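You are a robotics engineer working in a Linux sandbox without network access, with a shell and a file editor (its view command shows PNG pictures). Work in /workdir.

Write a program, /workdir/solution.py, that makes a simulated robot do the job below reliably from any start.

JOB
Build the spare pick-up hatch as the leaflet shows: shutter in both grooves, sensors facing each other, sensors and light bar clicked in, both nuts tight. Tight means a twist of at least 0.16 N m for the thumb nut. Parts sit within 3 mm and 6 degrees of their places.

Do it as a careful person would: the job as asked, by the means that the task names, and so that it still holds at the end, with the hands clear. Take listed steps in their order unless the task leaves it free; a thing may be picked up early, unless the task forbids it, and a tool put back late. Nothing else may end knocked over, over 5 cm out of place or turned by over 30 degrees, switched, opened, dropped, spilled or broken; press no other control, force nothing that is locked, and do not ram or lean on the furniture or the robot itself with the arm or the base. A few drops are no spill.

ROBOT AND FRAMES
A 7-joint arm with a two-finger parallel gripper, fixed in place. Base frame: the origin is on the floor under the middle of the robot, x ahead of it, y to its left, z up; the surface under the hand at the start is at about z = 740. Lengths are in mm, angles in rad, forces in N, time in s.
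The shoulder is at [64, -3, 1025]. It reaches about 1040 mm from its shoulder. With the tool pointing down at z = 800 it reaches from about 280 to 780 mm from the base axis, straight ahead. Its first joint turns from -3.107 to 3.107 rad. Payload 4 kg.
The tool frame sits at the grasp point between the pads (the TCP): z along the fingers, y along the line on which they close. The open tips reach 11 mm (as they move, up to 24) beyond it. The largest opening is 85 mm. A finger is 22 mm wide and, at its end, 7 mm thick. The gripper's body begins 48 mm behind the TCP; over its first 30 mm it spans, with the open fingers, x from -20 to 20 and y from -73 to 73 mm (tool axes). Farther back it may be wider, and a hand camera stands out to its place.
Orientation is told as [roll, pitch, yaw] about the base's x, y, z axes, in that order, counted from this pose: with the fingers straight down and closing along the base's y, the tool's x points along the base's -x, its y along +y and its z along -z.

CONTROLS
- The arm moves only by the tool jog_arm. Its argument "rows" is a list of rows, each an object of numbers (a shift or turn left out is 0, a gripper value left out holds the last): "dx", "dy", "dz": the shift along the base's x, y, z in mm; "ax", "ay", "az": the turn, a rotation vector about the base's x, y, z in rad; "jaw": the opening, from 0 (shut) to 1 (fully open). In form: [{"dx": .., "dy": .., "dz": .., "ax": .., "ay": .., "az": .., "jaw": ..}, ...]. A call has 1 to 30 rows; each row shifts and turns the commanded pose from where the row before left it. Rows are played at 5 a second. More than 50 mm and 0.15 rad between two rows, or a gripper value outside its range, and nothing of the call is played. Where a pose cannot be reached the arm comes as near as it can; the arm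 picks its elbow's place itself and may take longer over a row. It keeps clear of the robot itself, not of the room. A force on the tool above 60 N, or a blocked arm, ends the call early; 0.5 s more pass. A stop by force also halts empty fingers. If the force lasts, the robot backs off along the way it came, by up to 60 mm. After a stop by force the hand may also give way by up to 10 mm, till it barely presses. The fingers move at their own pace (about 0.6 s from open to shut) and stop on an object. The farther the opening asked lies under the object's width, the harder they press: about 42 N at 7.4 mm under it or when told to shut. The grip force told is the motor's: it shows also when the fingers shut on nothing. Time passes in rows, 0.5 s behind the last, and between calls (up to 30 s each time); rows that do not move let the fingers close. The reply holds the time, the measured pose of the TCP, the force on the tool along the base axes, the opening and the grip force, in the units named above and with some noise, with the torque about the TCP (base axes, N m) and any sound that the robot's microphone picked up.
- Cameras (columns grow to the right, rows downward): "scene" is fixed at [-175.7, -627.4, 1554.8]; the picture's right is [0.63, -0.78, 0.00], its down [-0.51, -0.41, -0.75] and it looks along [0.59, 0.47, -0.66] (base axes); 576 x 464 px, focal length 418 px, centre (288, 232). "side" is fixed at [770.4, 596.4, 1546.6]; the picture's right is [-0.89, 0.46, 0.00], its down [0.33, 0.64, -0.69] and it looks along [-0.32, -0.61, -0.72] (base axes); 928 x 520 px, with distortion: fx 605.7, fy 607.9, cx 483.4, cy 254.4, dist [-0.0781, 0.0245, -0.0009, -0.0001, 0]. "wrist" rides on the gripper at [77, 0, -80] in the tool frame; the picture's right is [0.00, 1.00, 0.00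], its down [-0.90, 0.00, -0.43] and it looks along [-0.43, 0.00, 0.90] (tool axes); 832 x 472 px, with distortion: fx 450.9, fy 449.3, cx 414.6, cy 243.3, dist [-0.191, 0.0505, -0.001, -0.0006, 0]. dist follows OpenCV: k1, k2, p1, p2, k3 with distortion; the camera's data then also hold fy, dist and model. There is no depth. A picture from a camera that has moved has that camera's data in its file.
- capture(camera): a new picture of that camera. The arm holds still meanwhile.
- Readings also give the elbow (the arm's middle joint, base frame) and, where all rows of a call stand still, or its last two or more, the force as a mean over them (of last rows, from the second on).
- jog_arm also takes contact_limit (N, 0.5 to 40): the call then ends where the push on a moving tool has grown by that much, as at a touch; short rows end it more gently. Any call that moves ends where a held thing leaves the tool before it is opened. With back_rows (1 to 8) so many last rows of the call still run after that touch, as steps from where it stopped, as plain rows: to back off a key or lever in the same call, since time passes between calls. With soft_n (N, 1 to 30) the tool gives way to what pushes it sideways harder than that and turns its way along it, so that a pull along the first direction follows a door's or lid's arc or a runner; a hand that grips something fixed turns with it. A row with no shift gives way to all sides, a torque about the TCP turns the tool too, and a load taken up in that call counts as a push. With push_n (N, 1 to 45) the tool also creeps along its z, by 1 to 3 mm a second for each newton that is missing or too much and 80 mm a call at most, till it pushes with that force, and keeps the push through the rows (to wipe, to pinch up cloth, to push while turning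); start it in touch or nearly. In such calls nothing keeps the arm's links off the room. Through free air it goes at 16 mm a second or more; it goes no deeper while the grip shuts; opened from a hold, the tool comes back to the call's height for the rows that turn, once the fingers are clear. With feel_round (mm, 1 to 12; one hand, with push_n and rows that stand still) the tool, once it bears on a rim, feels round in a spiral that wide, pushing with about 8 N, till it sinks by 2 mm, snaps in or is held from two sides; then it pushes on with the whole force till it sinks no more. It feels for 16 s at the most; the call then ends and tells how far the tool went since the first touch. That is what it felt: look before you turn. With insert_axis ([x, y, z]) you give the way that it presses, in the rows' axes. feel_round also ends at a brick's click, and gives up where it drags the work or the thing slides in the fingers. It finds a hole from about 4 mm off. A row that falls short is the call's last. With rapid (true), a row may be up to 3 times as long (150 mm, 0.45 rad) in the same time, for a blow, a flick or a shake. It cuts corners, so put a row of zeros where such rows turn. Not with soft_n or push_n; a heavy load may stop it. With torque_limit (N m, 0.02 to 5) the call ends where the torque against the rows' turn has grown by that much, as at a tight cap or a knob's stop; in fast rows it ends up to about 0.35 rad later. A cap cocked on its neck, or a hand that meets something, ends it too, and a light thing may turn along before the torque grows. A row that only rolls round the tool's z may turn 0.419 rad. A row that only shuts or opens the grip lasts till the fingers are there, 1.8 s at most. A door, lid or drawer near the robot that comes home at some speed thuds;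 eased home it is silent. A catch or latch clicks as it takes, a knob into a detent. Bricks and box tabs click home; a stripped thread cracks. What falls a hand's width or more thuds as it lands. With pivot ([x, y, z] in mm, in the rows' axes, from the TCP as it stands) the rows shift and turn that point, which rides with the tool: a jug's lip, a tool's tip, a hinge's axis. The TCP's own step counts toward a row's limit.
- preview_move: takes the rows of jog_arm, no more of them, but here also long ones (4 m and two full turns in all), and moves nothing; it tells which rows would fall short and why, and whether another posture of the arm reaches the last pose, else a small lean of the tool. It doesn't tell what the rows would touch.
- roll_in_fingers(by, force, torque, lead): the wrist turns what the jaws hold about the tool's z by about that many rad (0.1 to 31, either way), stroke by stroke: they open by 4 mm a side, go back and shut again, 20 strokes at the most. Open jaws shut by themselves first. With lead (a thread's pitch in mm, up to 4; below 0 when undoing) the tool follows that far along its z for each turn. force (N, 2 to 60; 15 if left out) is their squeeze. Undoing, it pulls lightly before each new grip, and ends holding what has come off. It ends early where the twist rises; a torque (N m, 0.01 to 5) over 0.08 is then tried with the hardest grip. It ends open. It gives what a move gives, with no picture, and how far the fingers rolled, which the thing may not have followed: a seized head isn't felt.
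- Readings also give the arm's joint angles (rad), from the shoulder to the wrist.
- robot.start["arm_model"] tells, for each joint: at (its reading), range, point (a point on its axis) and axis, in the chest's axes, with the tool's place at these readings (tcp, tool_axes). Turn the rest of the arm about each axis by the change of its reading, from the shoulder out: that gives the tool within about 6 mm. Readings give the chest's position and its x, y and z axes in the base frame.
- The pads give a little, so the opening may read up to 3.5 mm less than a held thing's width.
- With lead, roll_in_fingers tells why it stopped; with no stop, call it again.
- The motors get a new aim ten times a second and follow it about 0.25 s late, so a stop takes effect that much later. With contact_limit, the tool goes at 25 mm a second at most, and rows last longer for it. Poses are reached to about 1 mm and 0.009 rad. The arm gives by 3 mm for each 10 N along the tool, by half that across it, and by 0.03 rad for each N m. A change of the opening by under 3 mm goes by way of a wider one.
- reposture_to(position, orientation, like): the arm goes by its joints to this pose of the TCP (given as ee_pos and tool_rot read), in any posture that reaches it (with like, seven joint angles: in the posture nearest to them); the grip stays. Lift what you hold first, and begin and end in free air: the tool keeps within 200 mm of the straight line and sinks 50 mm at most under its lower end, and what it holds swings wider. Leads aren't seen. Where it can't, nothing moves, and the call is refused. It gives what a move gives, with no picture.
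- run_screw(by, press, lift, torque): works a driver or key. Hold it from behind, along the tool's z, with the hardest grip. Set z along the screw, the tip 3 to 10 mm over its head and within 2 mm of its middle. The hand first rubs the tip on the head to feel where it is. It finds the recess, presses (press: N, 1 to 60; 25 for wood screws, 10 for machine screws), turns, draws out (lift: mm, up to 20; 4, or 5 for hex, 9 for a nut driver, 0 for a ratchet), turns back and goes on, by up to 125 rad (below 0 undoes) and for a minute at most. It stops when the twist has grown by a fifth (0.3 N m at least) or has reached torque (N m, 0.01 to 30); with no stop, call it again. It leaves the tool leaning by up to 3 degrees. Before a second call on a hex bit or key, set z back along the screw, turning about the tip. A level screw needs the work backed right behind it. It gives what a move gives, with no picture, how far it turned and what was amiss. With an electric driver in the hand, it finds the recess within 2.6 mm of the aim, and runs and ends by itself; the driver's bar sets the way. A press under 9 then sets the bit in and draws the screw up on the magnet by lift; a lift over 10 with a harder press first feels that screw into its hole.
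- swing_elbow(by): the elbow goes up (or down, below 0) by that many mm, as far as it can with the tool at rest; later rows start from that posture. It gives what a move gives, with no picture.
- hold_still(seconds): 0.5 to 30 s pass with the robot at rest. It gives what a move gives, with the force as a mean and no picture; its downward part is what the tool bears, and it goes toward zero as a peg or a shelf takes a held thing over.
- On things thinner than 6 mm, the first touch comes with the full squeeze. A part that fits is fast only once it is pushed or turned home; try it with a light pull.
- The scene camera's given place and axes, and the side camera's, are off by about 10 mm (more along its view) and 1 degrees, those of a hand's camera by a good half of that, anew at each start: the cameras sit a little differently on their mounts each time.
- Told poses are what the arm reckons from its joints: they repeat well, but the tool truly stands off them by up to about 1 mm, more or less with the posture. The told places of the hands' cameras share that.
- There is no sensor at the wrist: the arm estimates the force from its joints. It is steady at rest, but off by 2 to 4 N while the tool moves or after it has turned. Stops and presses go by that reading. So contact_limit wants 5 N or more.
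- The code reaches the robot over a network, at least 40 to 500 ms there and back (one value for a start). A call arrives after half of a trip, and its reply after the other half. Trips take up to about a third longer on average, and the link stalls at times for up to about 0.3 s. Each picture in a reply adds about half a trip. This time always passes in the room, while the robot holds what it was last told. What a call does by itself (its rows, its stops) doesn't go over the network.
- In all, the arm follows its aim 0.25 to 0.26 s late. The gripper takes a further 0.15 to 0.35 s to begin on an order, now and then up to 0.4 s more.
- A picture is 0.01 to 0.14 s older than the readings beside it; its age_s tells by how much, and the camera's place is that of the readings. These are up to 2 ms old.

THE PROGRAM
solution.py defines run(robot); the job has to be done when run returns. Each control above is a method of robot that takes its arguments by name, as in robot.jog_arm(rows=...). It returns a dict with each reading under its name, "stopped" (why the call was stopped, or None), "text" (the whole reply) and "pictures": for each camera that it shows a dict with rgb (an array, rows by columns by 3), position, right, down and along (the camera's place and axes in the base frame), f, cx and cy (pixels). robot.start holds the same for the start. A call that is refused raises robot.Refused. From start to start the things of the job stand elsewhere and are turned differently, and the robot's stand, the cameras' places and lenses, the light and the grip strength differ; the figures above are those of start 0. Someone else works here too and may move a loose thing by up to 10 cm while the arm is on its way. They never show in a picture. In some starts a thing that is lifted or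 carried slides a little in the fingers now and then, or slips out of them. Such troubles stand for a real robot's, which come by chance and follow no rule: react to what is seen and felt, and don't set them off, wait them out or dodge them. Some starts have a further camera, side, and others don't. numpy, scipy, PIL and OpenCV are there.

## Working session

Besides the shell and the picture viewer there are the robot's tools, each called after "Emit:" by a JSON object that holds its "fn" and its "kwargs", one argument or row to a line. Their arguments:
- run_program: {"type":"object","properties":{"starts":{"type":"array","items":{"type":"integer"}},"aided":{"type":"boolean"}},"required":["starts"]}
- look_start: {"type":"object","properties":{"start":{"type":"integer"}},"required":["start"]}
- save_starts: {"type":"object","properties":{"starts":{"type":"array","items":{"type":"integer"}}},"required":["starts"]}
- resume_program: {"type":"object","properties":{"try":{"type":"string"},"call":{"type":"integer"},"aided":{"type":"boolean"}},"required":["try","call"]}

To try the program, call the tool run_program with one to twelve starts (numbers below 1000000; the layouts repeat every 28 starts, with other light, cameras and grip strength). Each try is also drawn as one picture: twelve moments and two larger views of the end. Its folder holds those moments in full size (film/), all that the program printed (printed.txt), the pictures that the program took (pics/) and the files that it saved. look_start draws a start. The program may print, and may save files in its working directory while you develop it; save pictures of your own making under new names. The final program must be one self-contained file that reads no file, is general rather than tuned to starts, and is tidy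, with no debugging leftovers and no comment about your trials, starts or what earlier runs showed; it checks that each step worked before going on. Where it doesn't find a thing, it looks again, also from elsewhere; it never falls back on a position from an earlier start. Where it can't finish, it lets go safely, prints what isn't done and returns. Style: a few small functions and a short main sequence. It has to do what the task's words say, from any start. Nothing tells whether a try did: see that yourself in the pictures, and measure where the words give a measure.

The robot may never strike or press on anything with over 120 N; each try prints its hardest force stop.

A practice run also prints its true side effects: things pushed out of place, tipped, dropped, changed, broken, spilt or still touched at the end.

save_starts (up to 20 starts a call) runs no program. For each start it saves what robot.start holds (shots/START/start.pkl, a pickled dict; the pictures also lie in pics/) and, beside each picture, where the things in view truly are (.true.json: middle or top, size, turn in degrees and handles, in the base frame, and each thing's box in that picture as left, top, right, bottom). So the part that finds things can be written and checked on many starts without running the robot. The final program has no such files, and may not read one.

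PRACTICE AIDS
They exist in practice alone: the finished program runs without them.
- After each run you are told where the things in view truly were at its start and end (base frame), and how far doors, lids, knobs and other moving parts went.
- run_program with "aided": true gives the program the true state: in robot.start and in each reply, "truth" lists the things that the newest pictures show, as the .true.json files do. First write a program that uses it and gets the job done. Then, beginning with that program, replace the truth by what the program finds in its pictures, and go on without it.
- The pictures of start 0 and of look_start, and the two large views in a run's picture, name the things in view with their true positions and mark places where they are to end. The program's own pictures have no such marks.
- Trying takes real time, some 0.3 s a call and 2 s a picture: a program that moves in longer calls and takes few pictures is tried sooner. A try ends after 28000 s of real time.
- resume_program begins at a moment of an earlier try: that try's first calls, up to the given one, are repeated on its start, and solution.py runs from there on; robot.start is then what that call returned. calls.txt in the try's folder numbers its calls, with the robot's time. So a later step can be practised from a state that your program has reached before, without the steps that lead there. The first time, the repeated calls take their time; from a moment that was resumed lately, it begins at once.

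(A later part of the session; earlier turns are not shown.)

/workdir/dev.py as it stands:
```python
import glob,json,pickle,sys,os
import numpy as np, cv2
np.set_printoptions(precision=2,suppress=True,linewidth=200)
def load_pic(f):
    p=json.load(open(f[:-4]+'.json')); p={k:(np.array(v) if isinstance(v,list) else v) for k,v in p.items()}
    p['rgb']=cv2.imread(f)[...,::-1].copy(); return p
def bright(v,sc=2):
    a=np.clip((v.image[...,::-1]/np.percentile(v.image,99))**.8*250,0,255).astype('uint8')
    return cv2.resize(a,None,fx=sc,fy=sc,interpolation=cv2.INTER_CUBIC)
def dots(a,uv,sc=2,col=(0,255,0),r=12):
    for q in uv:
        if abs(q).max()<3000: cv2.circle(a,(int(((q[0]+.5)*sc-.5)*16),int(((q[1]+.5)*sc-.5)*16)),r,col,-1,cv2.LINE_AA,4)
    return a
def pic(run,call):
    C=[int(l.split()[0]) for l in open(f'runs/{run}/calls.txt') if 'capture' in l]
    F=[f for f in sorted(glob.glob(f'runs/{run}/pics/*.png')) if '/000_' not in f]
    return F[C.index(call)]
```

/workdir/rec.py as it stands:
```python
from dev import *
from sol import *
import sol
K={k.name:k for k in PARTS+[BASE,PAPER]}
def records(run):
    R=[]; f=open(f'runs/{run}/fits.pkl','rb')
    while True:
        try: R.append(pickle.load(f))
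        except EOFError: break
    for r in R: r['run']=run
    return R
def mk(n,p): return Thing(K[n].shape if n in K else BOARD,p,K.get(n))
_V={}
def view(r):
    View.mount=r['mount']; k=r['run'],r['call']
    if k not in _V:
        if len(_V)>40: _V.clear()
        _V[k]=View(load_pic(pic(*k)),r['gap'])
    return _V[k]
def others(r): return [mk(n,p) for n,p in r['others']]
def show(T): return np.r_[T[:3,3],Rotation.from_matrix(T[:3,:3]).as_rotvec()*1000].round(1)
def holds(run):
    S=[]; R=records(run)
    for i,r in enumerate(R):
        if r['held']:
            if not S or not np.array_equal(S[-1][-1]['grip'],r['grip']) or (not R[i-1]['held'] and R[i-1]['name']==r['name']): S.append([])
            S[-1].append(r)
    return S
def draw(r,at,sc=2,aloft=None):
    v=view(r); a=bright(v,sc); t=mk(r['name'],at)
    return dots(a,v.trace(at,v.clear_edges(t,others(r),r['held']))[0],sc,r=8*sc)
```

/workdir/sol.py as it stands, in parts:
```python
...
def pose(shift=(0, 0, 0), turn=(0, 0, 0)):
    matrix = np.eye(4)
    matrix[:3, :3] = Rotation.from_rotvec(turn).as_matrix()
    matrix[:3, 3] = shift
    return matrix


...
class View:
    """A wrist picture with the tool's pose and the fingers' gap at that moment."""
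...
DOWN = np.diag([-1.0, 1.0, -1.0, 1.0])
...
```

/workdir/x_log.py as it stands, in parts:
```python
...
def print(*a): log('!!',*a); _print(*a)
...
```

```bash
cd /workdir && cp sol.py solution.py && cut -c1-230 runs/034_start308/log.txt | grep -v '^  File\|^    [a-z~^]' | head -230
```

```text
things [('sill', 601, -88, 7), ('head bar', 504, -324, 179), ('door guide', 530, 254, 180), ('door guide', 514, 166, 160), ('parts board', 551, 205, -100), ('shutter', 587, 199, -100), ('bay grid', 382, -464, 35), ('light bar', 42
== bay grid [ 382.3 -463.5  737.1   -0.     0.   616.7] call 59 t 151.0
  take w 56.0 80.0 tool [ 0.   0.  25.5] axis [ 0.  0. -1.] wrist [566.5    0.83  -1.56]
  #64 fit bay grid 0.77 [ 3.1 -4.9 -0.2  0.   0.1  0.9] true-est [ 1.5  0.7 -3.1] tilt 0
  #68 memo 0.00 2470 [-0.1  0.   1. ] true-est [ 3.6  0.6 -2.5] tilt 0
  #72 hold [ 0.   0.  -0.4] true-est [ 5.  -0.9 -2.4] tilt 0
  #72 fit sill 0.73 [ 0.6  0.  -0.2 -0.2  0.6  0.7] true-est [-0.9 -1.4 -3.2] tilt 0
  #74 hold [ 0.  0. -0.] true-est [ 4.7 -1.5 -2.9] tilt 0
  #74 fit sill 0.66 [-0.2  0.  -0.3 -0.2  0.5 -1.3] true-est [-0.7 -1.4 -3.2] tilt 0
  #77 hold [ -0.  -0. -42.] true-est [ 4.6 -0.5 -3.5] tilt 2
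  lower to -3: 5.3 [ 2.1 -0.4  2.7 -0.9 44.3  0.2] F [0.2, -1.4, 0.0]
   #78 jog_ 3 {'push_n': 9, 'feel_round': 3, 'insert_axis': [0, 0, -1]} 222.9 [600.7, -106.5, 779.0] F [2.0, -1.5, -2.7] T [0.22, 0.21, 0.06] gap 55.9 32.4 the tool went since the first touch: [-3.5, -1.6, -2.8] stopped in row 3: 
  #80 hold [-0.   0.3 -2.2] true-est [ 5.3 -1.  -2.9] tilt 0
  lower to -3: 0.5 [ 6.1  0.7  0.3 -6.9 -3.9  2.9] F [-0.3, 0.7, -2.1]
  #83 fit sill 0.62 [ 0.1  0.2 -0.3 -0.4  0.2  2.3] true-est [-0.8 -1.1 -3.3] tilt 0
  #83 fit bay grid 0.80 [-1.   0.9 -0.   0.2 -1.6  2.5] true-est [-2.  -1.  -3.2] tilt 0
  seated [    1.    -18.9    12.6    -2.5    -0.3 -3139.1]
== cup rail [ 498.4 -506.7  737.4    0.1   -0.  1830.5] call 83 t 228.5
  take w 16.0 40.0 tool [ 0.   0.  28.6] axis [ 0.  0. -1.] wrist [671.95   1.16  -0.45]
  #86 fit cup rail 1.00 [ 1.8 -0.6 -0.1 -0.   0.1  4.5] true-est [ 1.3 -0.1 -2.1] tilt 0
  #90 memo 0.00 294 [-0.1  0.   0. ] true-est [ 3.9 -0.  -2.8] tilt 0
  #93 hold [-0.  -0.  -0.2] true-est [ 3.7  0.3 -2.2] tilt 0
  #93 fit sill 0.84 [-2.8  1.8  0.   0.3 -0.4 -3.7] true-est [ 0.7 -2.  -3. ] tilt 0
  #95 hold [-0.  -0.1 -0.1] true-est [ 3.4  0.2 -1.7] tilt 0
  #95 fit sill 0.85 [-0.1 -0.  -0.   0.9 -0.3 -0.7] true-est [ 0.5 -2.1 -3. ] tilt 0
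  #98 hold [-0.  -0.1 -0.3] true-est [ 3.8  0.1 -2.9] tilt 0
  lower to -3: 0.6 [ 2.5 -1.5  0.6 -0.8  0.3  2.1] F [0.2, -0.7, 2.5]
  #101 fit sill 0.84 [ 0.1 -0.2 -0.1  0.3 -0.7  0. ] true-est [ 0.4 -2.1 -3. ] tilt 0
  #101 fit cup rail 0.99 [ 0.1 -1.5  0.  -0.1  0.6  4.4] true-est [ 1.1  0.1 -2.5] tilt 0
  seated [ -90.5  -17.9   12.6   -0.5    0.3 1575.2]
== cup rail [ 618.7 -514.4  737.2    0.1   -0.  1989.8] call 101 t 258.8
  take w 16.0 40.0 tool [ 3.3 -0.  30.2] axis [-0.17  0.   -0.98] wrist [708.98   1.17  -0.47]
  #104 fit cup rail 1.00 [ 1.1 -1.1 -0.  -0.   0.1 -1.3] true-est [ 1.5 -0.4 -2.1] tilt 0
  #108 memo 0.00 312 [ 0.6  0.  -0.1] true-est [ 2.7  0.2 -2.5] tilt 0
  #111 hold [-0.  -0.1 -0.2] true-est [ 2.5 -0.3 -1.6] tilt 0
  #111 fit sill 0.88 [ 0.9 -0.  -0.  -0.1 -0.4  2.7] true-est [ 0.9 -1.2 -2.9] tilt 0
  #113 hold [-0.  -0.1 -0.2] true-est [ 2.2 -0.7 -2.8] tilt 0
  #113 fit sill 0.87 [-0.1 -0.  -0.2  0.2 -1.4  0.3] true-est [ 0.9 -1.3 -3.1] tilt 0
  #116 hold [ 0.  -0.1 -0.1] true-est [ 2.2  0.1 -2.8] tilt 0
  lower to -3: 0.5 [ 1.6 -0.9  0.4 -1.6 -1.7 -0.9] F [-1.0, 1.3, 4.6]
  #119 fit sill 0.91 [ 0.  -0.1 -0.2 -0.3 -0.4  0.4] true-est [ 0.9 -1.2 -3. ] tilt 0
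  #119 fit cup rail 1.00 [ 0.2 -0.4 -0.   0.1  0.7 -2.4] true-est [ 0.8 -0.3 -2.4] tilt 0
  seated [  92.4  -17.8   12.6   -0.4    0.6 1568.4]
== sender [  277.1    79.1   736.6    -0.1     0.1 -1089. ] call 119 t 289.9
  take w 18.0 42.0 tool [ 3.8  0.  38.6] axis [-0.26  0.   -0.97] wrist [260.77   0.34  -0.35]
  #122 fit sender 0.94 [-2.4 -0.3  0.   0.  -0.   4.9] true-est [ 1.8  0.4 -3.4] tilt 0
  #127 memo 0.00 245 [ 0.4  0.  -0. ] true-est [ 3.9 -0.2 -3.2] tilt 0
  #131 hold [-0.  0. -0.] true-est [ 4.6 -0.8 -2.9] tilt 0
  #131 fit sill 0.73 [-3.9 -2.5  0.1 -0.6  0.3 -8.8] true-est [ 4.1 -2.1 -4.1] tilt 0
  #133 hold [-0.   0.1 -0.1] true-est [ 5.1 -1.4 -3.7] tilt 0
  #133 fit sill 0.69 [-0.  -0.   0.1 -0.5 -0.3  0.2] true-est [ 4.2 -2.1 -4.1] tilt 0
  #135 hold [-0.   0.1 -0.1] true-est [ 4.5 -1.4 -3. ] tilt 0
  #135 fit sill 0.64 [-0.1 -0.1  0.1 -0.7 -0.1 -0.5] true-est [ 4.3 -2.2 -4.1] tilt 0
  #137 hold [-0.   0.1 -0.1] true-est [ 4.6 -1.2 -3.5] tilt 0
  #137 fit sill 0.68 [ 0.4  0.2  0.  -0.7 -0.1  0.4] true-est [ 3.9 -2.  -4.1] tilt 0
  #140 hold [-0.   0.  -0.1] true-est [ 4.8 -0.4 -3.5] tilt 0
  lower to -3: 7.8 [-3.   0.7  7.8  2.   1.1  0.6] F [-0.3, -0.1, 1.3]
   #141 jog_ 3 {'push_n': 9, 'feel_round': 3, 'insert_axis': [0, 0, -1]} 331.9 [475.3, -120.4, 792.2] F [2.8, -0.2, 3.1] T [0.02, 0.07, 0.06] gap 18.1 32.9 the tool went since the first touch: [2.9, -0.6, -6.7] heard: snap stopped
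  #143 hold [-0.   0.1 -0.2] true-est [ 5.  -1.4 -3.3] tilt 0
  lower to -3: 1.0 [-0.2 -0.6  0.9  1.   1.   3.1] F [-1.5, 0.2, 6.5]
  #152 fit sill 0.78 [-0.2  0.1  0.  -0.4 -0.2 -0.3] true-est [ 4.1 -1.9 -4.2] tilt 0
  #152 fit sender 0.88 [  1.8  -0.6  -0.   -0.3  -0.1 -20.7] true-est [ 3.  -1.2 -3.8] tilt 0
  seated [-128.2  -18.6   12.6   -0.3   -0.1  -20.7]
== receiver [ 315.6  205.2  737.2    0.1    0.1 1321.5] call 152 t 347.0
  take w 18.0 42.0 tool [ 0.   0.  36.6] axis [ 0.  0. -1.] wrist [332.97   0.33  -2.5 ]
  #156 fit receiver 1.00 [ 1.2  0.2  0.  -0.  -0.   6.4] true-est [ 0.9 -0.2 -2.8] tilt 0
  #160 memo 0.00 178 [ 0.6 -0.   0. ] true-est [ 2.8  0.5 -2.5] tilt 0
  #164 hold [-0.  0. -0.] true-est [ 3.8 -1.  -2.4] tilt 0
  #164 fit sill 0.94 [ 2.   1.6  0.2 -0.7  1.4  4.9] true-est [ 2.9 -0.4 -2.8] tilt 0
  #166 hold [-0.   0.  -0.1] true-est [ 3.8 -0.7 -2.7] tilt 0
  #166 fit sill 0.86 [ 0.2 -0.2 -0.  -0.7  1.2 -0.7] true-est [ 2.7 -0.5 -3. ] tilt 0
   #168 jog_ 11 {'contact_limit': 8} 381.6 [731.2, -90.4, 790.6] F [4.2, -1.8, 5.5] T [0.2, 0.27, -0.06] gap 18.1 33.1 heard: snap
  #169 hold [-0.  0. -0.] true-est [ 3.6 -1.1 -2.3] tilt 0
  lower to -3: 0.7 [ 0.4 -0.   0.7 -5.2  0.8  2.3] F [4.2, -1.8, 5.5]
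  #178 fit sill 0.95 [-0.2  0.   0.1 -0.1  1.3  2.8] true-est [ 2.9 -0.6 -2.9] tilt 0
  #178 fit receiver 0.86 [-0.3  0.2 -0.  -0.4 -0.1  2. ] true-est [ 3.  -0.9 -3. ] tilt 0
  seated [  130.3   -18.2    12.6    -0.1     0.6 -3139.6]
== door guide [ 529.5  253.9  749.3    0.3   -0.8 3139.5] call 178 t 397.1
  take w 26.0 50.0 tool [  0.    0.  154.2] axis [ 0.  0. -1.] wrist [565.88   1.09   1.07]
  #181 fit door guide 0.98 [ 0.9  1.7 -0.   0.1 -0.   4.8] true-est [ 2.8  0.3 -2.7] tilt 0
  #185 memo 0.00 356 [ 1.4  0.  -0.6] true-est [ 3.2  0.2 -2.5] tilt 0
  #189 hold [0.  0.  0.3] true-est [ 1.4 -0.5 -1.8] tilt 0
  #189 fit sill 0.83 [ 1.2  1.9  0.1  0.7 -0.9 -0.4] true-est [ 1.3 -1.9 -2.9] tilt 0
  #191 hold [0.  0.  0.6] true-est [ 1.2  0.  -2.6] tilt 0
  #191 fit sill 0.85 [-0.1 -0.  -0.1  0.7 -0.5 -1.1] true-est [ 1.3 -2.  -3. ] tilt 0
  #194 hold [0.  0.  0.7] true-est [ 1.1  0.2 -2.1] tilt 0
  lower to 171: 184.9 [  1.3   2.6 184.9   3.3  -3.8  -0.2] F [0.0, -0.7, 0.3]
   #195 jog_ 3 {'push_n': 9, 'feel_round': 3, 'insert_axis': [0, 0, -1]} 443.1 [455.2, -37.7, 1012.5] F [1.4, -0.1, -1.8] T [-0.05, 0.09, 0.02] gap 25.9 32.7 the tool went since the first touch: [1.4, -3.4, -80.3]
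  #197 hold [0.  0.1 0. ] true-est [ 0.6  0.1 -2.1] tilt 0
  lower to 171: 104.9 [  2.9  -1.7 104.8  -4.   -4.   -1.8] F [0.0, -0.3, -1.1]
  #199 hold [0.  0.1 0.1] true-est [ 0.6  0.2 -2.3] tilt 0
  lower to -3: 0.7 [ 2.9 -1.7  0.6 -3.6 -3.5 -2. ] F [-1.0, 0.4, 1.9]
  #202 fit sill 0.85 [-0.  -0.2  0.1 -0.3 -1.9  1.5] true-est [ 1.2 -2.2 -2.9] tilt 0
  #202 fit door guide 0.86 [ 2.6 -1.4  0.1 -0.8  0.3  0.1] true-est [ 1.4  0.  -2.9] tilt 0
!! door guide: it does not sit in its place
found again door guide call 211 [454.3 -40.7 750.3   0.1   1.6 111.4] up [0. 0. 1.] askew False [([455.0, -40.0, 833.0], 0, [753.0, 913.0]), ([514.0, 167.0, 832.0], 0, [752.0, 912.0])]
== door guide [ 514.5  166.2  749.3    0.    -0.2 2798.6] call 211 t 473.6
  take w 26.0 50.0 tool [  0.    0.  154.2] axis [ 0.  0. -1.] wrist [519.12   1.     0.88]
  #214 fit door guide 0.99 [ 0.9  1.9  0.   0.  -0.1 -9.3] true-est [ 2.5  0.2 -2.6] tilt 0
  #218 memo 0.00 339 [ 1.5  0.1 -1.5] true-est [ 3.   0.4 -2.5] tilt 0
  #222 hold [0.  0.  0.4] true-est [ 1.4 -0.3 -2. ] tilt 0
  #222 fit sill 0.92 [-0.1  0.2  0.   1.  -0.8 -1.3] true-est [ 1.3 -2.1 -3. ] tilt 0
  #224 hold [0.  0.  0.6] true-est [ 1.  -0.4 -2.5] tilt 0
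  #224 fit sill 0.91 [ 0.1  0.2  0.   1.  -1.   0.8] true-est [ 1.4 -2.1 -2.9] tilt 0
  #227 hold [ 0.   0.1 -0.2] true-est [ 0.9  0.2 -2.5] tilt 1
  lower to 171: 170.4 [  1.2   0.7 170.4  -6.2  -0.7  -1.7] F [1.6, -2.9, -2.3]
  #229 hold [ 0.   0.2 -0.8] true-est [ 2.   0.3 -2.1] tilt 1
  lower to -3: 160.8 [  1.3   0.8 160.8  -7.3  -2.4  -2. ] F [0.0, -0.3, 1.0]
   #230 jog_ 3 {'push_n': 9, 'feel_round': 3, 'insert_axis': [0, 0, -1]} 523.8 [455.2, -34.9, 1068.4] F [-0.7, -0.1, 5.6] T [0.06, 0.15, -0.04] gap 25.9 32.5 the tool went since the first touch: [2.2, 0.7, -0.4]
  #232 hold [-0.   0.6 -1.2] true-est [ 2.4  0.6 -2. ] tilt 1
  lower to -3: 161.0 [  3.    1.9 161.    4.8   4.9  -3.9] F [1.1, -0.2, 0.1]
  #234 hold [-0.   0.7 -1.5] true-est [ 2.3  0.6 -2. ] tilt 1
  #234 fit sill 0.91 [ 0.2 -0.1  0.   1.2 -1.  -0.4] true-est [ 1.3 -1.9 -2.9] tilt 0
  #237 hold [-0.   0.7 -1.9] true-est [ 2.   0.2 -2.6] tilt 1
  lower to 171: 170.3 [  1.9   2.  170.3  -3.    0.4   5.6] F [-0.2, 0.7, 0.0]
  #239 hold [-0.   0.7 -2.2] true-est [ 1.5  0.2 -2.1] tilt 1
  lower to -3: 160.8 [  1.9   1.7 160.8  -2.5   0.7   5.5] F [0.8, 1.2, -0.1]
   #240 jog_ 3 {'push_n': 9, 'feel_round': 3, 'insert_axis': [0, 0, -1]} 551.4 [456.1, -33.8, 1068.3] F [-1.8, 0.5, 7.4] T [-0.1, 0.32, -0.18] gap 25.9 32.9 the tool went since the first touch: [2.3, 1.1, -0.2]
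  #242 hold [-0.1  1.  -2.4] true-est [ 2.2  0.1 -2. ] tilt 1
  lower to -3: 161.0 [  3.5   2.5 160.9   2.9   3.8   2.4] F [0.2, 0.7, 1.3]
  #244 hold [-0.1  1.2 -2.7] true-est [ 1.9 -0.  -2.3] tilt 2
  #244 fit sill 0.91 [ 0.  -0.4  0.   0.9 -0.9 -0.2] true-est [ 0.9 -1.9 -2.9] tilt 0
  #246 hold [-0.1  1.2 -2.8] true-est [ 2.7  0.2 -1.5] tilt 2
  #246 fit sill 0.91 [-0.3  0.1  0.   0.9 -1.1 -0.4] true-est [ 1.1 -2.2 -2.9] tilt 0
  #249 hold [-0.1  1.2 -2.9] true-est [ 2.3  0.7 -2. ] tilt 2
  lower to 171: 184.9 [ -0.5   1.7 184.9  -4.8   0.6   3. ] F [-0.7, -0.4, 0.0]
   #250 jog_ 3 {'push_n': 9, 'feel_round': 3, 'insert_axis': [0, 0, -1]} 567.5 [453.8, -32.3, 1068.1] F [-1.0, 1.0, -1.8] T [-0.21, -0.22, 0.04] gap 25.9 32.9 the tool went since the first touch: [2.1, 3.2, -23.8] stopped in row 3
  #252 hold [-0.1  1.3 -3.5] true-est [ 3.1 -0.3 -1.6] tilt 2
  lower to 171: 161.4 [  1.8   3.7 161.4  -9.8   0.   -0.6] F [0.0, -0.1, 0.2]
  #254 hold [-0.1  1.4 -4.1] true-est [ 3.  -0.3 -1.5] tilt 2
  lower to -3: 161.4 [  1.8   3.5 161.4 -10.3   0.1  -0.4] F [0.5, -0.7, -1.1]
   #255 jog_ 3 {'push_n': 9, 'feel_round': 3, 'insert_axis': [0, 0, -1]} 587.6 [455.3, -31.6, 1067.9] F [-2.0, -2.5, 6.3] T [0.28, 0.15, -0.04] gap 25.9 32.7 the tool went since the first touch: [1.7, 0.7, -0.2]
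  #257 hold [-0.2  1.6 -4.4] true-est [ 2.1  0.6 -2.7] tilt 3
  lower to -3: 161.3 [  3.3   3.1 161.3 -15.4   5.1  -1.4] F [-0.3, 0.7, 1.2]
!! door guide: it does not go into its place
   #263 jog_ 3 {'push_n': 9, 'feel_round': 3, 'insert_axis': [0, 0, -1]} 621.7 [515.8, 167.3, 936.1] F [-2.0, 0.5, 7.8] T [0.21, 0.31, 0.02] gap 25.9 32.8 the tool went since the first touch: [1.6, 0.8, -0.5]
found again door guide call 273 [454.6 -40.4 749.9  -0.2  -1.6 113.2] up [0. 0. 1.] askew False [([455.0, -39.0, 833.0], 0, [753.0, 913.0]), ([564.0, 230.0, 764.0], 90, [752.0, 776.0])]
== door guide [454.3 -40.7 750.3   0.1   1.6 111.4] call 273 t 638.2
  take w 26.0 50.0 tool [  0.    0.  154.2] axis [ 0.  0. -1.] wrist [439.79   0.88  -1.36]
  #277 fit door guide 0.89 [  0.3   2.5   0.   -0.    0.  -40.3] true-est [ 0.9 -0.4 -2.7] tilt 0
  #281 memo 0.00 123 [-0.2  0.  -0. ] true-est [ 3.1  0.2 -2.6] tilt 0
  #284 hold [ 0. -0.  0.] true-est [ 3.7 -0.1 -2.4] tilt 0
  #284 fit sill 0.92 [ 0.1  0.4  0.   1.  -0.9  0.5] true-est [ 1.4 -2.1 -2.9] tilt 0
  #286 hold [ 0. -0.  0.] true-est [ 3.6  0.4 -2.1] tilt 0
  #286 fit sill 0.92 [ 0.2 -0.1  0.   1.  -1.  -0.4] true-est [ 1.3 -2.  -2.9] tilt 0
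  #289 hold [ 0. -0.  0.] true-est [ 3.3 -0.4 -3. ] tilt 0
  lower to 171: 171.0 [  1.4   1.6 170.9   0.7  -3.7   6. ] F [0.7, -1.6, -0.2]
  #292 hold [ 0. -0. -0.] true-est [ 3.2 -0.1 -2.2] tilt 0
  lower to -3: 0.7 [ 1.3  1.3  0.7  0.3 -1.1  6.3] F [0.4, 0.8, 1.3]
  #295 fit sill 0.82 [-0.4 -0.3  0.1 -0.4 -1.6  0.9] true-est [ 1.1 -2.4 -2.9] tilt 0
  #295 fit door guide 0.93 [ 1.3 -0.3 -0.1  1.5  0.3  4. ] true-est [ 1.2 -0.6 -3.1] tilt 0
  seated [-138.7   64.7   12.5    1.5    0.3    4. ]
== door guide [454.6 -40.4 749.9  -0.2  -1.6 113.2] call 295 t 683.9
  fetch to [430.   60.  737.5   0.    0.  785.4]
  take w 24.0 48.0 tool [  0.    0.  154.3] axis [ 0.  0. -1.] wrist [438.63   0.87   0.22]
  #298 fit door guide 0.87 [-2.7  0.1 -0.   0.2  0.1 17.6] true-est [ 2.4 -1.3 -3.1] tilt 0
!! door guide: it faces the other way
== door guide [  452.    -40.5   749.9     2.2     0.6 -3008.7] call 299 t 695.4
  take w 24.0 48.0 tool [  1.6  -0.  155.8] axis [-0.17  0.   -0.98] wrist [387.18   0.63   0.34]
  #302 fit door guide 0.93 [ 0.1 -0.1 -0.  -0.3 -0.1  1.8] true-est [ 2.4 -1.1 -3.1] tilt 0
  #306 memo 0.00 312 [ 1.7  0.  -0.5] true-est [ 2.5 -1.1 -2.7] tilt 0
  #309 hold [-0.   0.1 -0.3] true-est [ 2.3 -0.3 -3.5] tilt 2
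  #309 fit sill 0.78 [-0.  -0.8  0.   0.2 -0.1  0.6] true-est [ 2.8  0.3 -2.4] tilt 0
  #311 hold [-0.   0.2 -0.5] true-est [ 2.5 -1.1 -2.1] tilt 0
  #311 fit sill 0.83 [-0.3 -0.1 -0.   0.1 -0.3 -0. ] true-est [ 3.   0.2 -2.5] tilt 0
  #314 hold [-0.   0.2 -0.8] true-est [ 2.7 -1.  -2.4] tilt 0
  lower to 171: 184.1 [  1.9  -1.  184.   -5.9   2.7  -2.6] F [1.9, 0.4, -0.3]
   #315 jog_ 3 {'push_n': 9, 'feel_round': 3, 'insert_axis': [0, 0, -1]} 734.8 [728.5, -5.0, 1093.4] F [1.6, -0.1, 8.4] T [0.12, 0.56, 0.24] gap 24.0 32.9 the tool went since the first touch: [2.6, 0.8, -0.9]
  #317 hold [-0.1  0.3 -0.7] true-est [ 1.7 -0.4 -3.3] tilt 0
  lower to 171: 183.3 [ -1.4  -1.1 183.3  -2.9   4.2  -1.2] F [-0.8, 0.4, -0.8]
  #319 hold [-0.1  0.4 -0.6] true-est [ 1.4 -0.5 -3.3] tilt 1
  #319 fit sill 0.82 [ 0.1 -0.3 -0.   0.1 -0.1  0.7] true-est [ 2.9 -0.1 -2.5] tilt 0
  #322 hold [-0.1  0.5 -0.4] true-est [ 1.8 -0.3 -3. ] tilt 1
  lower to 171: 183.7 [  0.5  -0.3 183.6  -0.8  -2.5  -1.1] F [-0.2, -1.3, -0.4]
   #323 jog_ 3 {'push_n': 9, 'feel_round': 3, 'insert_axis': [0, 0, -1]} 760.6 [730.3, -4.9, 1092.6] F [-2.0, -1.1, 8.3] T [0.25, -0.01, 0.04] gap 24.0 33.4 the tool went since the first touch: [2.1, 1.0, -0.8]
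  #325 hold [-0.1  0.5 -0.3] true-est [ 1.  -0.7 -3.9] tilt 1
  lower to 171: 182.9 [ -4.2  -1.9 182.9  -5.3   3.9   3.2] F [-0.3, 1.7, -0.2]
  #327 hold [-0.1  0.5 -0.1] true-est [ 1.9 -0.7 -4.1] tilt 2
  #327 fit sill 0.86 [-0.2  0.  -0.  -0.  -0.2  0.1] true-est [ 3.1 -0.  -2.5] tilt 0
  #329 hold [-0.1  0.5  0.1] true-est [ 1.1 -0.2 -4.6] tilt 2
  #329 fit sill 0.84 [-0.  -0.1 -0.   0.5 -0.1 -0.1] true-est [ 3.2 -0.2 -2.5] tilt 0
  #332 hold [-0.1  0.5  0.3] true-est [ 1.4 -1.  -4. ] tilt 1
  lower to 171: 176.7 [  2.3  -0.1 176.7  -0.4   1.6  -6. ] F [-1.1, -0.4, 6.1]
   #333 jog_ 3 {'push_n': 9, 'feel_round': 3, 'insert_axis': [0, 0, -1]} 788.3 [728.7, -5.6, 1086.2] F [-2.4, 0.4, 7.0] T [-0.04, 0.09, -0.12] gap 24.0 32.8 the tool went since the first touch: [3.0, 0.9, -0.6]
  #335 hold [-0.3  1.8 32.6] true-est [ 2.6 -0.6 -3.1] tilt 2
  lower to 171: 177.8 [  4.1  -0.  177.4   2.4 -28.4  -9.3] F [-1.4, -0.9, 12.3]
!! door guide: it does not go into its place
found again door guide call 348 [  453.3   -39.8   749.9     1.5     1.3 -3005.7] up [0. 0. 1.] askew False [([454.0, -39.0, 833.0], 0, [753.0, 913.0]), ([564.0, 230.0, 764.0], 90, [752.0, 776.0])]
== door guide [  453.3   -39.8   749.9     1.5     1.3 -3005.7] call 348 t 819.0
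  take w 24.0 48.0 tool [  1.6  -0.  155.8] axis [-0.17  0.   -0.98] wrist [388.5    0.63   0.34]
  #351 fit door guide 0.82 [ 1.2 -0.   0.  -0.2 -0.  11.1] true-est [ 2.  -0.8 -3.1] tilt 0
!! door guide: it faces the other way
== door guide [452.1 -40.  749.9   1.3  -0.9 148.4] call 352 t 830.2
  fetch to [ 490.    30.   737.5    0.     0.  3141.6]
  take w 26.0 50.0 tool [  0.    0.  154.2] axis [ 0.  0. -1.] wrist [436.64   0.87   1.82]
  #355 fit door guide 0.86 [ -3.3  -0.1  -0.    0.1   0.  -55.3] true-est [ 5.4 -0.9 -3.2] tilt 0
  #360 memo 0.00 160 [ 0.5 -0.1  0.5] true-est [ 2.5  0.  -3. ] tilt 0
  take w 24.0 48.0 tool [  1.6  -0.  155.8] axis [-0.17  0.   -0.98] wrist [413.81   0.62  -0.1 ]
  #370 fit door guide 0.89 [ 3.8 -1.   0.1 -0.1  0.1  6.6] true-est [ 1.8 -1.1 -2.4] tilt 0
  #374 memo 0.00 280 [ 1.9  0.  -1.2] true-est [ 1.6 -1.1 -2.6] tilt 0
  #377 hold [-0.   0.   0.2] true-est [ 1.2 -1.1 -2.2] tilt 2
  #377 fit sill 0.82 [ 0.3  0.2 -0.   0.1  0.1  0.2] true-est [ 2.9  0.1 -2.5] tilt 0
  #379 hold [-0.   0.   0.4] true-est [ 1.3 -0.6 -2.3] tilt 0
  #379 fit sill 0.80 [ 0.   0.  -0.   0.2 -0.1 -0.2] true-est [ 2.8  0.1 -2.6] tilt 0
  #382 hold [-0.   0.2 -0.2] true-est [ 2.  -0.5 -2. ] tilt 1
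  lower to 171: 170.6 [  0.9   0.2 170.6   0.7  -0.7   1.4] F [0.0, -2.1, -0.3]
  #385 hold [-0.   0.1 -0.4] true-est [ 1.5 -0.7 -2. ] tilt 0
  lower to -3: 0.7 [-0.8  0.3  0.7 -1.8  1.8  1.7] F [5.8, -1.1, 3.4]
  #388 fit sill 0.90 [ 0.2 -0.5  0.  -0.1  0.6  1.3] true-est [ 2.6 -0.3 -2.6] tilt 0
  #388 fit door guide 0.93 [-0.4  0.6  0.  -0.3 -0.9  0.4] true-est [ 1.7 -1.1 -2.7] tilt 0
  seated [  140.4    64.4    12.6    -1.4     0.4 -3141.2]
== shutter [  586.7   198.7   748.1    21.1   -23.  -1742.8] call 388 t 911.0
  take w 10.0 34.0 tool [  0.    0.  156.7] axis [ 0.  0. -1.] wrist [583.21   1.1    1.02]
  #391 fit shutter 0.90 [ 1.9 -0.6  0.   3.1  0.  -3.1] true-est [ 2.8 -0.  -4. ] tilt 2
  #395 memo 0.00 425 [-0.   0.  -0.1] true-est [ 5.1 -0.3 -3.9] tilt 2
  #398 hold [-0.  -0.1  0.3] true-est [ 4.9 -1.  -3.6] tilt 0
  #398 fit sill 0.93 [-2.   0.1  0.1  0.2 -0.  -1.7] true-est [ 4.2 -0.2 -2.9] tilt 0
  #400 hold [-0.  -0.1  0.5] true-est [ 3.8 -0.9 -4.3] tilt 0
  #400 fit sill 0.92 [ 0.1 -0.   0.   0.1  0.1 -0.3] true-est [ 4.  -0.3 -2.9] tilt 0
  #403 hold [-0.  -0.2  0.8] true-est [ 4.2 -0.8 -4.2] tilt 0
  lower to 146: 146.8 [  1.7  -0.1 146.7  -0.2  -0.6  -0.4] F [-0.3, 1.0, -0.6]
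  #406 hold [-0.  -0.3  1.1] true-est [ 4.6 -0.7 -3.9] tilt 0
  lower to -3: -0.8 [ 2.2 -0.2 -1.1 -0.1 -2.3 -0.1] F [-0.3, 0.1, -3.3]
  #410 fit sill 0.86 [ 0.7  0.2  0.2 -1.1 -0.2  1.4] true-est [ 3.3  0.  -2.8] tilt 0
  #410 fit shutter 0.90 [ 0.  -0.4  0.   0.4  0.1 -2.7] true-est [ 2.  -0.2 -2.7] tilt 0
  seated [  -0.    65.4   12.6   -0.2    0.7 3138.9]
== head bar [ 504.2 -323.9  737.1   -0.3    0.  3118.2] call 410 t 953.6
  take w 26.0 50.0 tool [ 0.   0.  27.2] axis [ 0.  0. -1.] wrist [551.87   0.8    0.61]
  #413 fit head bar 0.97 [ 1.8 -0.5  0.   0.   0.  -6.8] true-est [ 2.5 -0.5 -2.4] tilt 0
  #417 memo 0.00 1245 [-0.  -0.1  0.2] true-est [ 4.5 -1.3 -2.4] tilt 0
```

View /workdir/runs/034_start308/film.png

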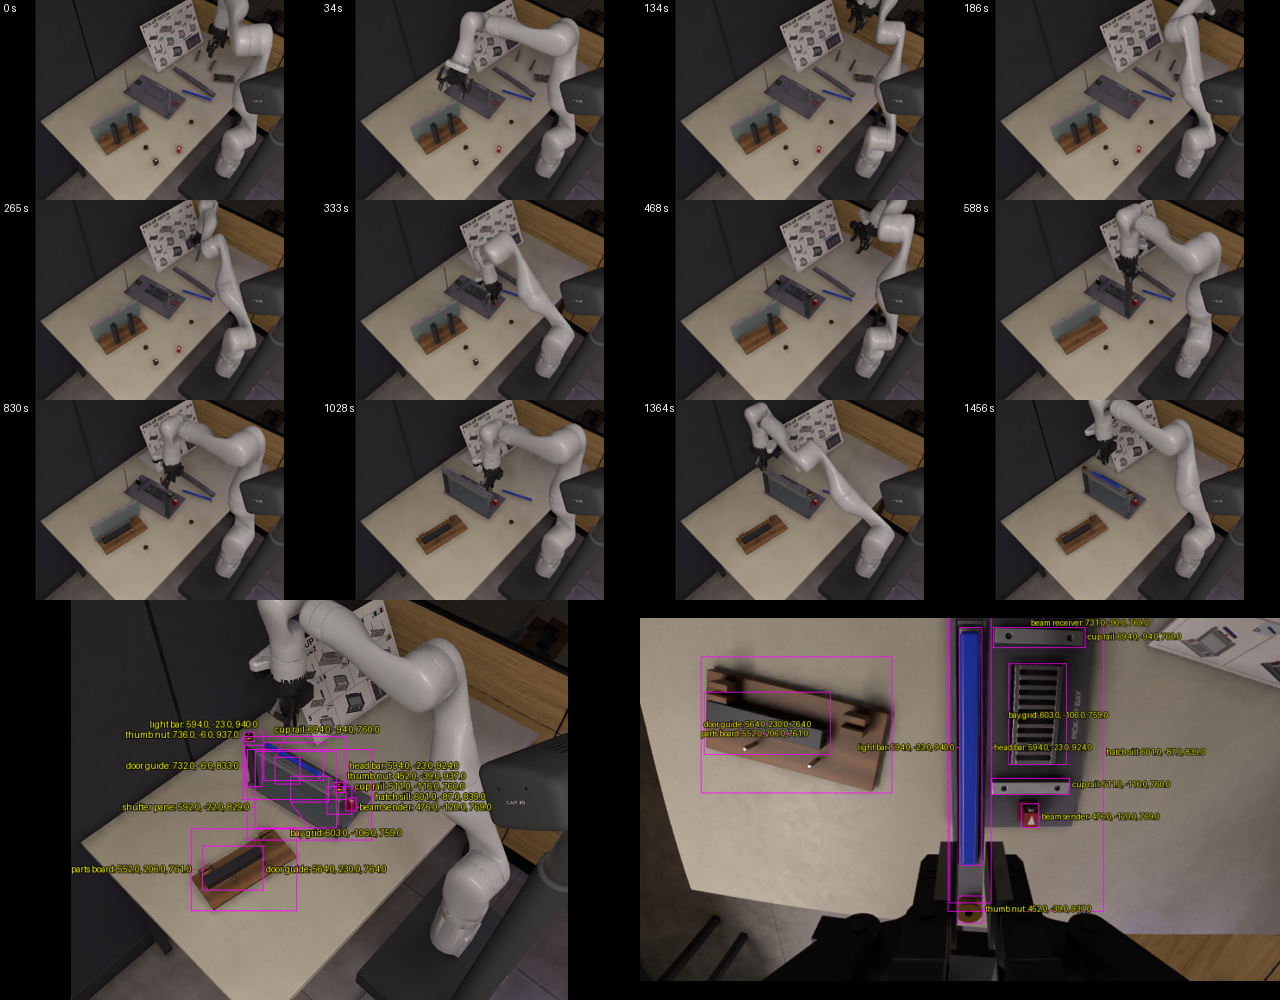

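```bash
cd /workdir && head -12 runs/034_start308/all.txt | cut -c1-200; head -3 runs/034_start308/log.txt | cut -c1-900; head -3 runs/034_start300/log.txt | cut -c1-900; cat > t47.py <<'E'
from rec import *
for f in sorted(glob.glob('shots/*/start.pkl'),key=lambda f:int(f.split('/')[1])):
    s=pickle.load(open(f,'rb')); p=s['pictures']['wrist']
    T=pose(s['ee_pos'],Rotation.from_euler('xyz',s['tool_rot']).as_rotvec())@DOWN
    v=View(p,85); print(f.split('/')[1],show(inv(T)@v.tool),v.focal,v.centre,v.dist,s['finger_gap'],v.image.shape)
E
python t47.py; cat runs/034_start308/pics/000_wrist.json; cat runs/034_start300/pics/000_wrist.json
```

```text
1 jog_ 2 1.0 [373.2, -268.5, 1109.9] F [0.4, 0.0, -0.4] gap 85.3 0.1 J [-0.349, 0.244, 0.487, 1.395, -0.113, 1.531, -2.314]
2 jog_ 1 1.9 [373.2, -268.5, 1109.9] F [0.4, 0.1, -0.3] gap 85.3 0.1 J [-0.349, 0.244, 0.487, 1.395, -0.113, 1.531, -2.314]
3 repo 0 15.2 [475.5, -96.7, 1074.5] F [1.8, -0.2, -2.2] gap 85.3 0.1 J [-0.628, 0.342, -0.133, 1.45, -0.386, 1.48, 1.99]
4 jog_ 21 20.1 [165.7, -452.4, 1077.7] F [0.8, 1.5, -3.4] gap 85.3 0.0 J [-1.445, 0.318, 0.311, 1.508, -0.606, 1.395, 2.236]
6 jog_ 7 22.5 [287.7, -405.9, 1077.3] F [0.0, 0.2, -3.4] gap 85.3 0.1 J [-1.244, 0.311, 0.192, 1.506, -0.567, 1.365, 2.194]
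8 jog_ 7 24.9 [390.4, -326.7, 1080.1] F [-0.6, 0.9, -3.6] gap 85.3 0.2 J [-1.052, 0.309, 0.072, 1.497, -0.529, 1.356, 2.161]
10 jog_ 7 27.2 [467.1, -222.5, 1081.1] F [1.0, -1.0, -4.0] gap 85.3 0.0 J [-0.859, 0.309, -0.047, 1.496, -0.494, 1.339, 2.122]
12 jog_ 7 29.6 [512.8, -101.7, 1081.4] F [1.9, -0.7, -3.9] gap 85.3 0.0 J [-0.67, 0.316, -0.169, 1.492, -0.463, 1.321, 2.101]
14 jog_ 7 31.9 [524.2, 28.0, 1081.3] F [2.1, -2.2, -2.2] gap 85.3 0.0 J [-0.466, 0.328, -0.286, 1.484, -0.414, 1.309, 2.056]
16 jog_ 7 34.2 [498.8, 154.8, 1081.6] F [2.1, 0.6, -3.6] gap 85.3 0.0 J [-0.271, 0.339, -0.403, 1.484, -0.377, 1.292, 2.023]
18 jog_ 7 36.6 [439.4, 270.2, 1081.8] F [2.3, -2.1, -0.9] gap 85.3 0.0 J [-0.065, 0.356, -0.515, 1.477, -0.332, 1.279, 1.984]
20 jog_ 7 39.0 [350.2, 364.5, 1081.9] F [2.0, -2.9, -2.7] gap 85.3 0.1 J [0.175, 0.368, -0.581, 1.473, -0.298, 1.272, 1.955]
things [('sill', 601, -88, 7), ('head bar', 504, -324, 179), ('door guide', 530, 254, 180), ('door guide', 514, 166, 160), ('parts board', 551, 205, -100), ('shutter', 587, 199, -100), ('bay grid', 382, -464, 35), ('light bar', 422, -252, 19), ('cup rail', 498, -507, 105), ('cup rail', 619, -514, 114), ('sender', 277, 79, -62), ('receiver', 316, 205, 76), ('thumb nut', 407, 178, 107), ('thumb nut', 335, -93, 126)] table 737.5242067068256 mount [ -2.5   1.6 -13.8  -5.6 -17.    1.9]
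== bay grid [ 382.3 -463.5  737.1   -0.     0.   616.7] call 59 t 151.0
  take w 56.0 80.0 tool [ 0.   0.  25.5] axis [ 0.  0. -1.] wrist [566.5    0.83  -1.56]
things [('sill', 482, -96, -91), ('leaflet', 786, -367, -93), ('head bar', 416, -323, 175), ('door guide', 509, 199, 144), ('door guide', 547, 280, 165), ('parts board', 556, 227, -115), ('shutter', 588, 212, -115), ('bay grid', 390, -472, 112), ('light bar', 609, -497, 90), ('cup rail', 495, -596, 52), ('cup rail', 543, -418, 113), ('sender', 320, -78, -27), ('receiver', 361, 42, 106), ('thumb nut', 359, -14, 58), ('thumb nut', 355, 297, 98)] table 740.0 mount [ 4.5 -3.1 -5.2  2.8  2.5  0. ]
== bay grid [ 389.6 -472.1  740.1   -0.1    0.2 1952.8] call 21 t 37.2
  take w 56.0 80.0 tool [ 0.   0.  25.5] axis [ 0.  0. -1.] wrist [577.87   0.87  -0.23]
0 [-1.  -1.  -0.1  0.5  0.9 -0.6] [450.9 449.3] [414.6 243.3] [-0.19  0.05 -0.   -0.    0.  ] 85.3 (472, 832, 3)
1 [ 0.7 -0.8 -0.1 -0.8  0.3  1. ] [450.9 449.3] [414.6 243.3] [-0.19  0.05 -0.   -0.    0.  ] 85.3 (472, 832, 3)
2 [-0.5 -1.2 -0.   0.7 -0.5 -1. ] [450.9 449.3] [414.6 243.3] [-0.19  0.05 -0.   -0.    0.  ] 85.1 (472, 832, 3)
3 [ 0.7  1.8  0.1 -1.6  1.8 -0.8] [450.9 449.3] [414.6 243.3] [-0.19  0.05 -0.   -0.    0.  ] 85.0 (472, 832, 3)
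4 [-1.1 -0.3 -0.  -0.4  0.7 -0.7] [450.9 449.3] [414.6 243.3] [-0.19  0.05 -0.   -0.    0.  ] 85.1 (472, 832, 3)
5 [-0.9 -0.7 -0.   1.5  0.7 -0.4] [450.9 449.3] [414.6 243.3] [-0.19  0.05 -0.   -0.    0.  ] 85.1 (472, 832, 3)
6 [-0.2  1.3 -0.2  0.2 -1.4 -0.5] [450.9 449.3] [414.6 243.3] [-0.19  0.05 -0.   -0.    0.  ] 85.3 (472, 832, 3)
7 [ 0.8  0.   0.  -2.3 -1.1  1. ] [450.9 449.3] [414.6 243.3] [-0.19  0.05 -0.   -0.    0.  ] 85.2 (472, 832, 3)
8 [ 0.4 -1.3 -0.   0.7 -1.1 -0.6] [450.9 449.3] [414.6 243.3] [-0.19  0.05 -0.   -0.    0.  ] 85.1 (472, 832, 3)
9 [-1.4  0.5 -0.2 -1.4 -1.   0.1] [450.9 449.3] [414.6 243.3] [-0.19  0.05 -0.   -0.    0.  ] 85.1 (472, 832, 3)
10 [ 0.8  0.9 -0.2 -0.8  1.3 -0.7] [450.9 449.3] [414.6 243.3] [-0.19  0.05 -0.   -0.    0.  ] 85.2 (472, 832, 3)
11 [ 0.8 -0.9  0.  -0.9  1.3 -0.9] [450.9 449.3] [414.6 243.3] [-0.19  0.05 -0.   -0.    0.  ] 85.1 (472, 832, 3)
12 [-0.3 -1.1 -0.3  0.5 -0.8 -1.4] [450.9 449.3] [414.6 243.3] [-0.19  0.05 -0.   -0.    0.  ] 85.2 (472, 832, 3)
13 [-1.  -0.6  0.  -3.2  0.6 -0.9] [450.9 449.3] [414.6 243.3] [-0.19  0.05 -0.   -0.    0.  ] 85.2 (472, 832, 3)
14 [-1.4 -0.1 -0.1 -0.4  0.2  0.4] [450.9 449.3] [414.6 243.3] [-0.19  0.05 -0.   -0.    0.  ] 85.2 (472, 832, 3)
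15 [ 0.9  1.7  0.2 -0.2 -0.5 -0.9] [450.9 449.3] [414.6 243.3] [-0.19  0.05 -0.   -0.    0.  ] 85.2 (472, 832, 3)
16 [-0.  -1.5 -0.1 -0.2  0.8 -1.1] [450.9 449.3] [414.6 243.3] [-0.19  0.05 -0.   -0.    0.  ] 85.3 (472, 832, 3)
17 [ 1.  -0.3 -0.1 -0.3  0.  -0.4] [450.9 449.3] [414.6 243.3] [-0.19  0.05 -0.   -0.    0.  ] 85.2 (472, 832, 3)
18 [-1.  -0.5 -0.1  0.1 -0.1  0.7] [450.9 449.3] [414.6 243.3] [-0.19  0.05 -0.   -0.    0.  ] 85.3 (472, 832, 3)
19 [-0.8  0.5  0.  -1.6  0.4  1.3] [450.9 449.3] [414.6 243.3] [-0.19  0.05 -0.   -0.    0.  ] 85.3 (472, 832, 3)
20 [-0.2  0.8  0.1 -1.5 -0.9  1.5] [450.9 449.3] [414.6 243.3] [-0.19  0.05 -0.   -0.    0.  ] 85.2 (472, 832, 3)
21 [-0.8  0.6 -0.   0.1 -0.3  1.6] [450.9 449.3] [414.6 243.3] [-0.19  0.05 -0.   -0.    0.  ] 85.0 (472, 832, 3)
22 [ 0.2  1.1 -0.  -2.4 -3.2  1.7] [450.9 449.3] [414.6 243.3] [-0.19  0.05 -0.   -0.    0.  ] 85.2 (472, 832, 3)
23 [ 0.5 -0.8 -0.2 -0.4 -0.6 -1.1] [450.9 449.3] [414.6 243.3] [-0.19  0.05 -0.   -0.    0.  ] 85.2 (472, 832, 3)
24 [-1.2  0.  -0.4  1.1 -1.8 -1. ] [450.9 449.3] [414.6 243.3] [-0.19  0.05 -0.   -0.    0.  ] 85.3 (472, 832, 3)
25 [ 1.3  0.4 -0.   1.7 -0.1  0.9] [450.9 449.3] [414.6 243.3] [-0.19  0.05 -0.   -0.    0.  ] 85.2 (472, 832, 3)
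26 [-0.5 -1.4 -0.4  1.4 -0.  -0.2] [450.9 449.3] [414.6 243.3] [-0.19  0.05 -0.   -0.    0.  ] 85.1 (472, 832, 3)
27 [ 0.6  1.1 -0.1  0.9 -1.7 -2. ] [450.9 449.3] [414.6 243.3] [-0.19  0.05 -0.   -0.    0.  ] 85.1 (472, 832, 3)
{"position": [298.1, -269.7, 1185.6], "right": [0.0011, 1.0, 0.0008], "down": [0.903, -0.0013, 0.4295], "along": [0.4295, 0.0002, -0.903], "f": 450.9, "cx": 414.6, "cy": 243.3, "fy": 449.3, "dist": [-0.191, 0.0505, -0.001, -0.0006, 0], "model": "radial", "age_s": 0.047}{"position": [282.0, -285.6, 1166.7], "right": [-0.0011, 1.0, -0.0012], "down": [0.9026, 0.0015, 0.4306], "along": [0.4306, -0.0006, -0.9026], "f": 450.9, "cx": 414.6, "cy": 243.3, "fy": 449.3, "dist": [-0.191, 0.0505, -0.001, -0.0006, 0], "model": "radial", "age_s": 0.034}
```

Emit:
{"fn": "save_starts", "kwargs": {
  "starts": [300,301,302,303,304,305,306,307,308,309,310,311]
}}

```text
shots/300: start.pkl, pics/000_scene.true.json, pics/000_wrist.true.json, pics/000_side.true.json
shots/301: start.pkl, pics/000_scene.true.json, pics/000_wrist.true.json, pics/000_side.true.json
shots/302: start.pkl, pics/000_scene.true.json, pics/000_wrist.true.json, pics/000_side.true.json
shots/303: start.pkl, pics/000_scene.true.json, pics/000_wrist.true.json, pics/000_side.true.json
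shots/304: start.pkl, pics/000_scene.true.json, pics/000_wrist.true.json, pics/000_side.true.json
shots/305: start.pkl, pics/000_scene.true.json, pics/000_wrist.true.json, pics/000_side.true.json
shots/306: start.pkl, pics/000_scene.true.json, pics/000_wrist.true.json, pics/000_side.true.json
shots/307: start.pkl, pics/000_scene.true.json, pics/000_wrist.true.json, pics/000_side.true.json
shots/308: start.pkl, pics/000_scene.true.json, pics/000_wrist.true.json, pics/000_side.true.json
shots/309: start.pkl, pics/000_scene.true.json, pics/000_wrist.true.json, pics/000_side.true.json
shots/310: start.pkl, pics/000_scene.true.json, pics/000_wrist.true.json, pics/000_side.true.json
shots/311: start.pkl, pics/000_scene.true.json, pics/000_wrist.true.json, pics/000_side.true.json
```

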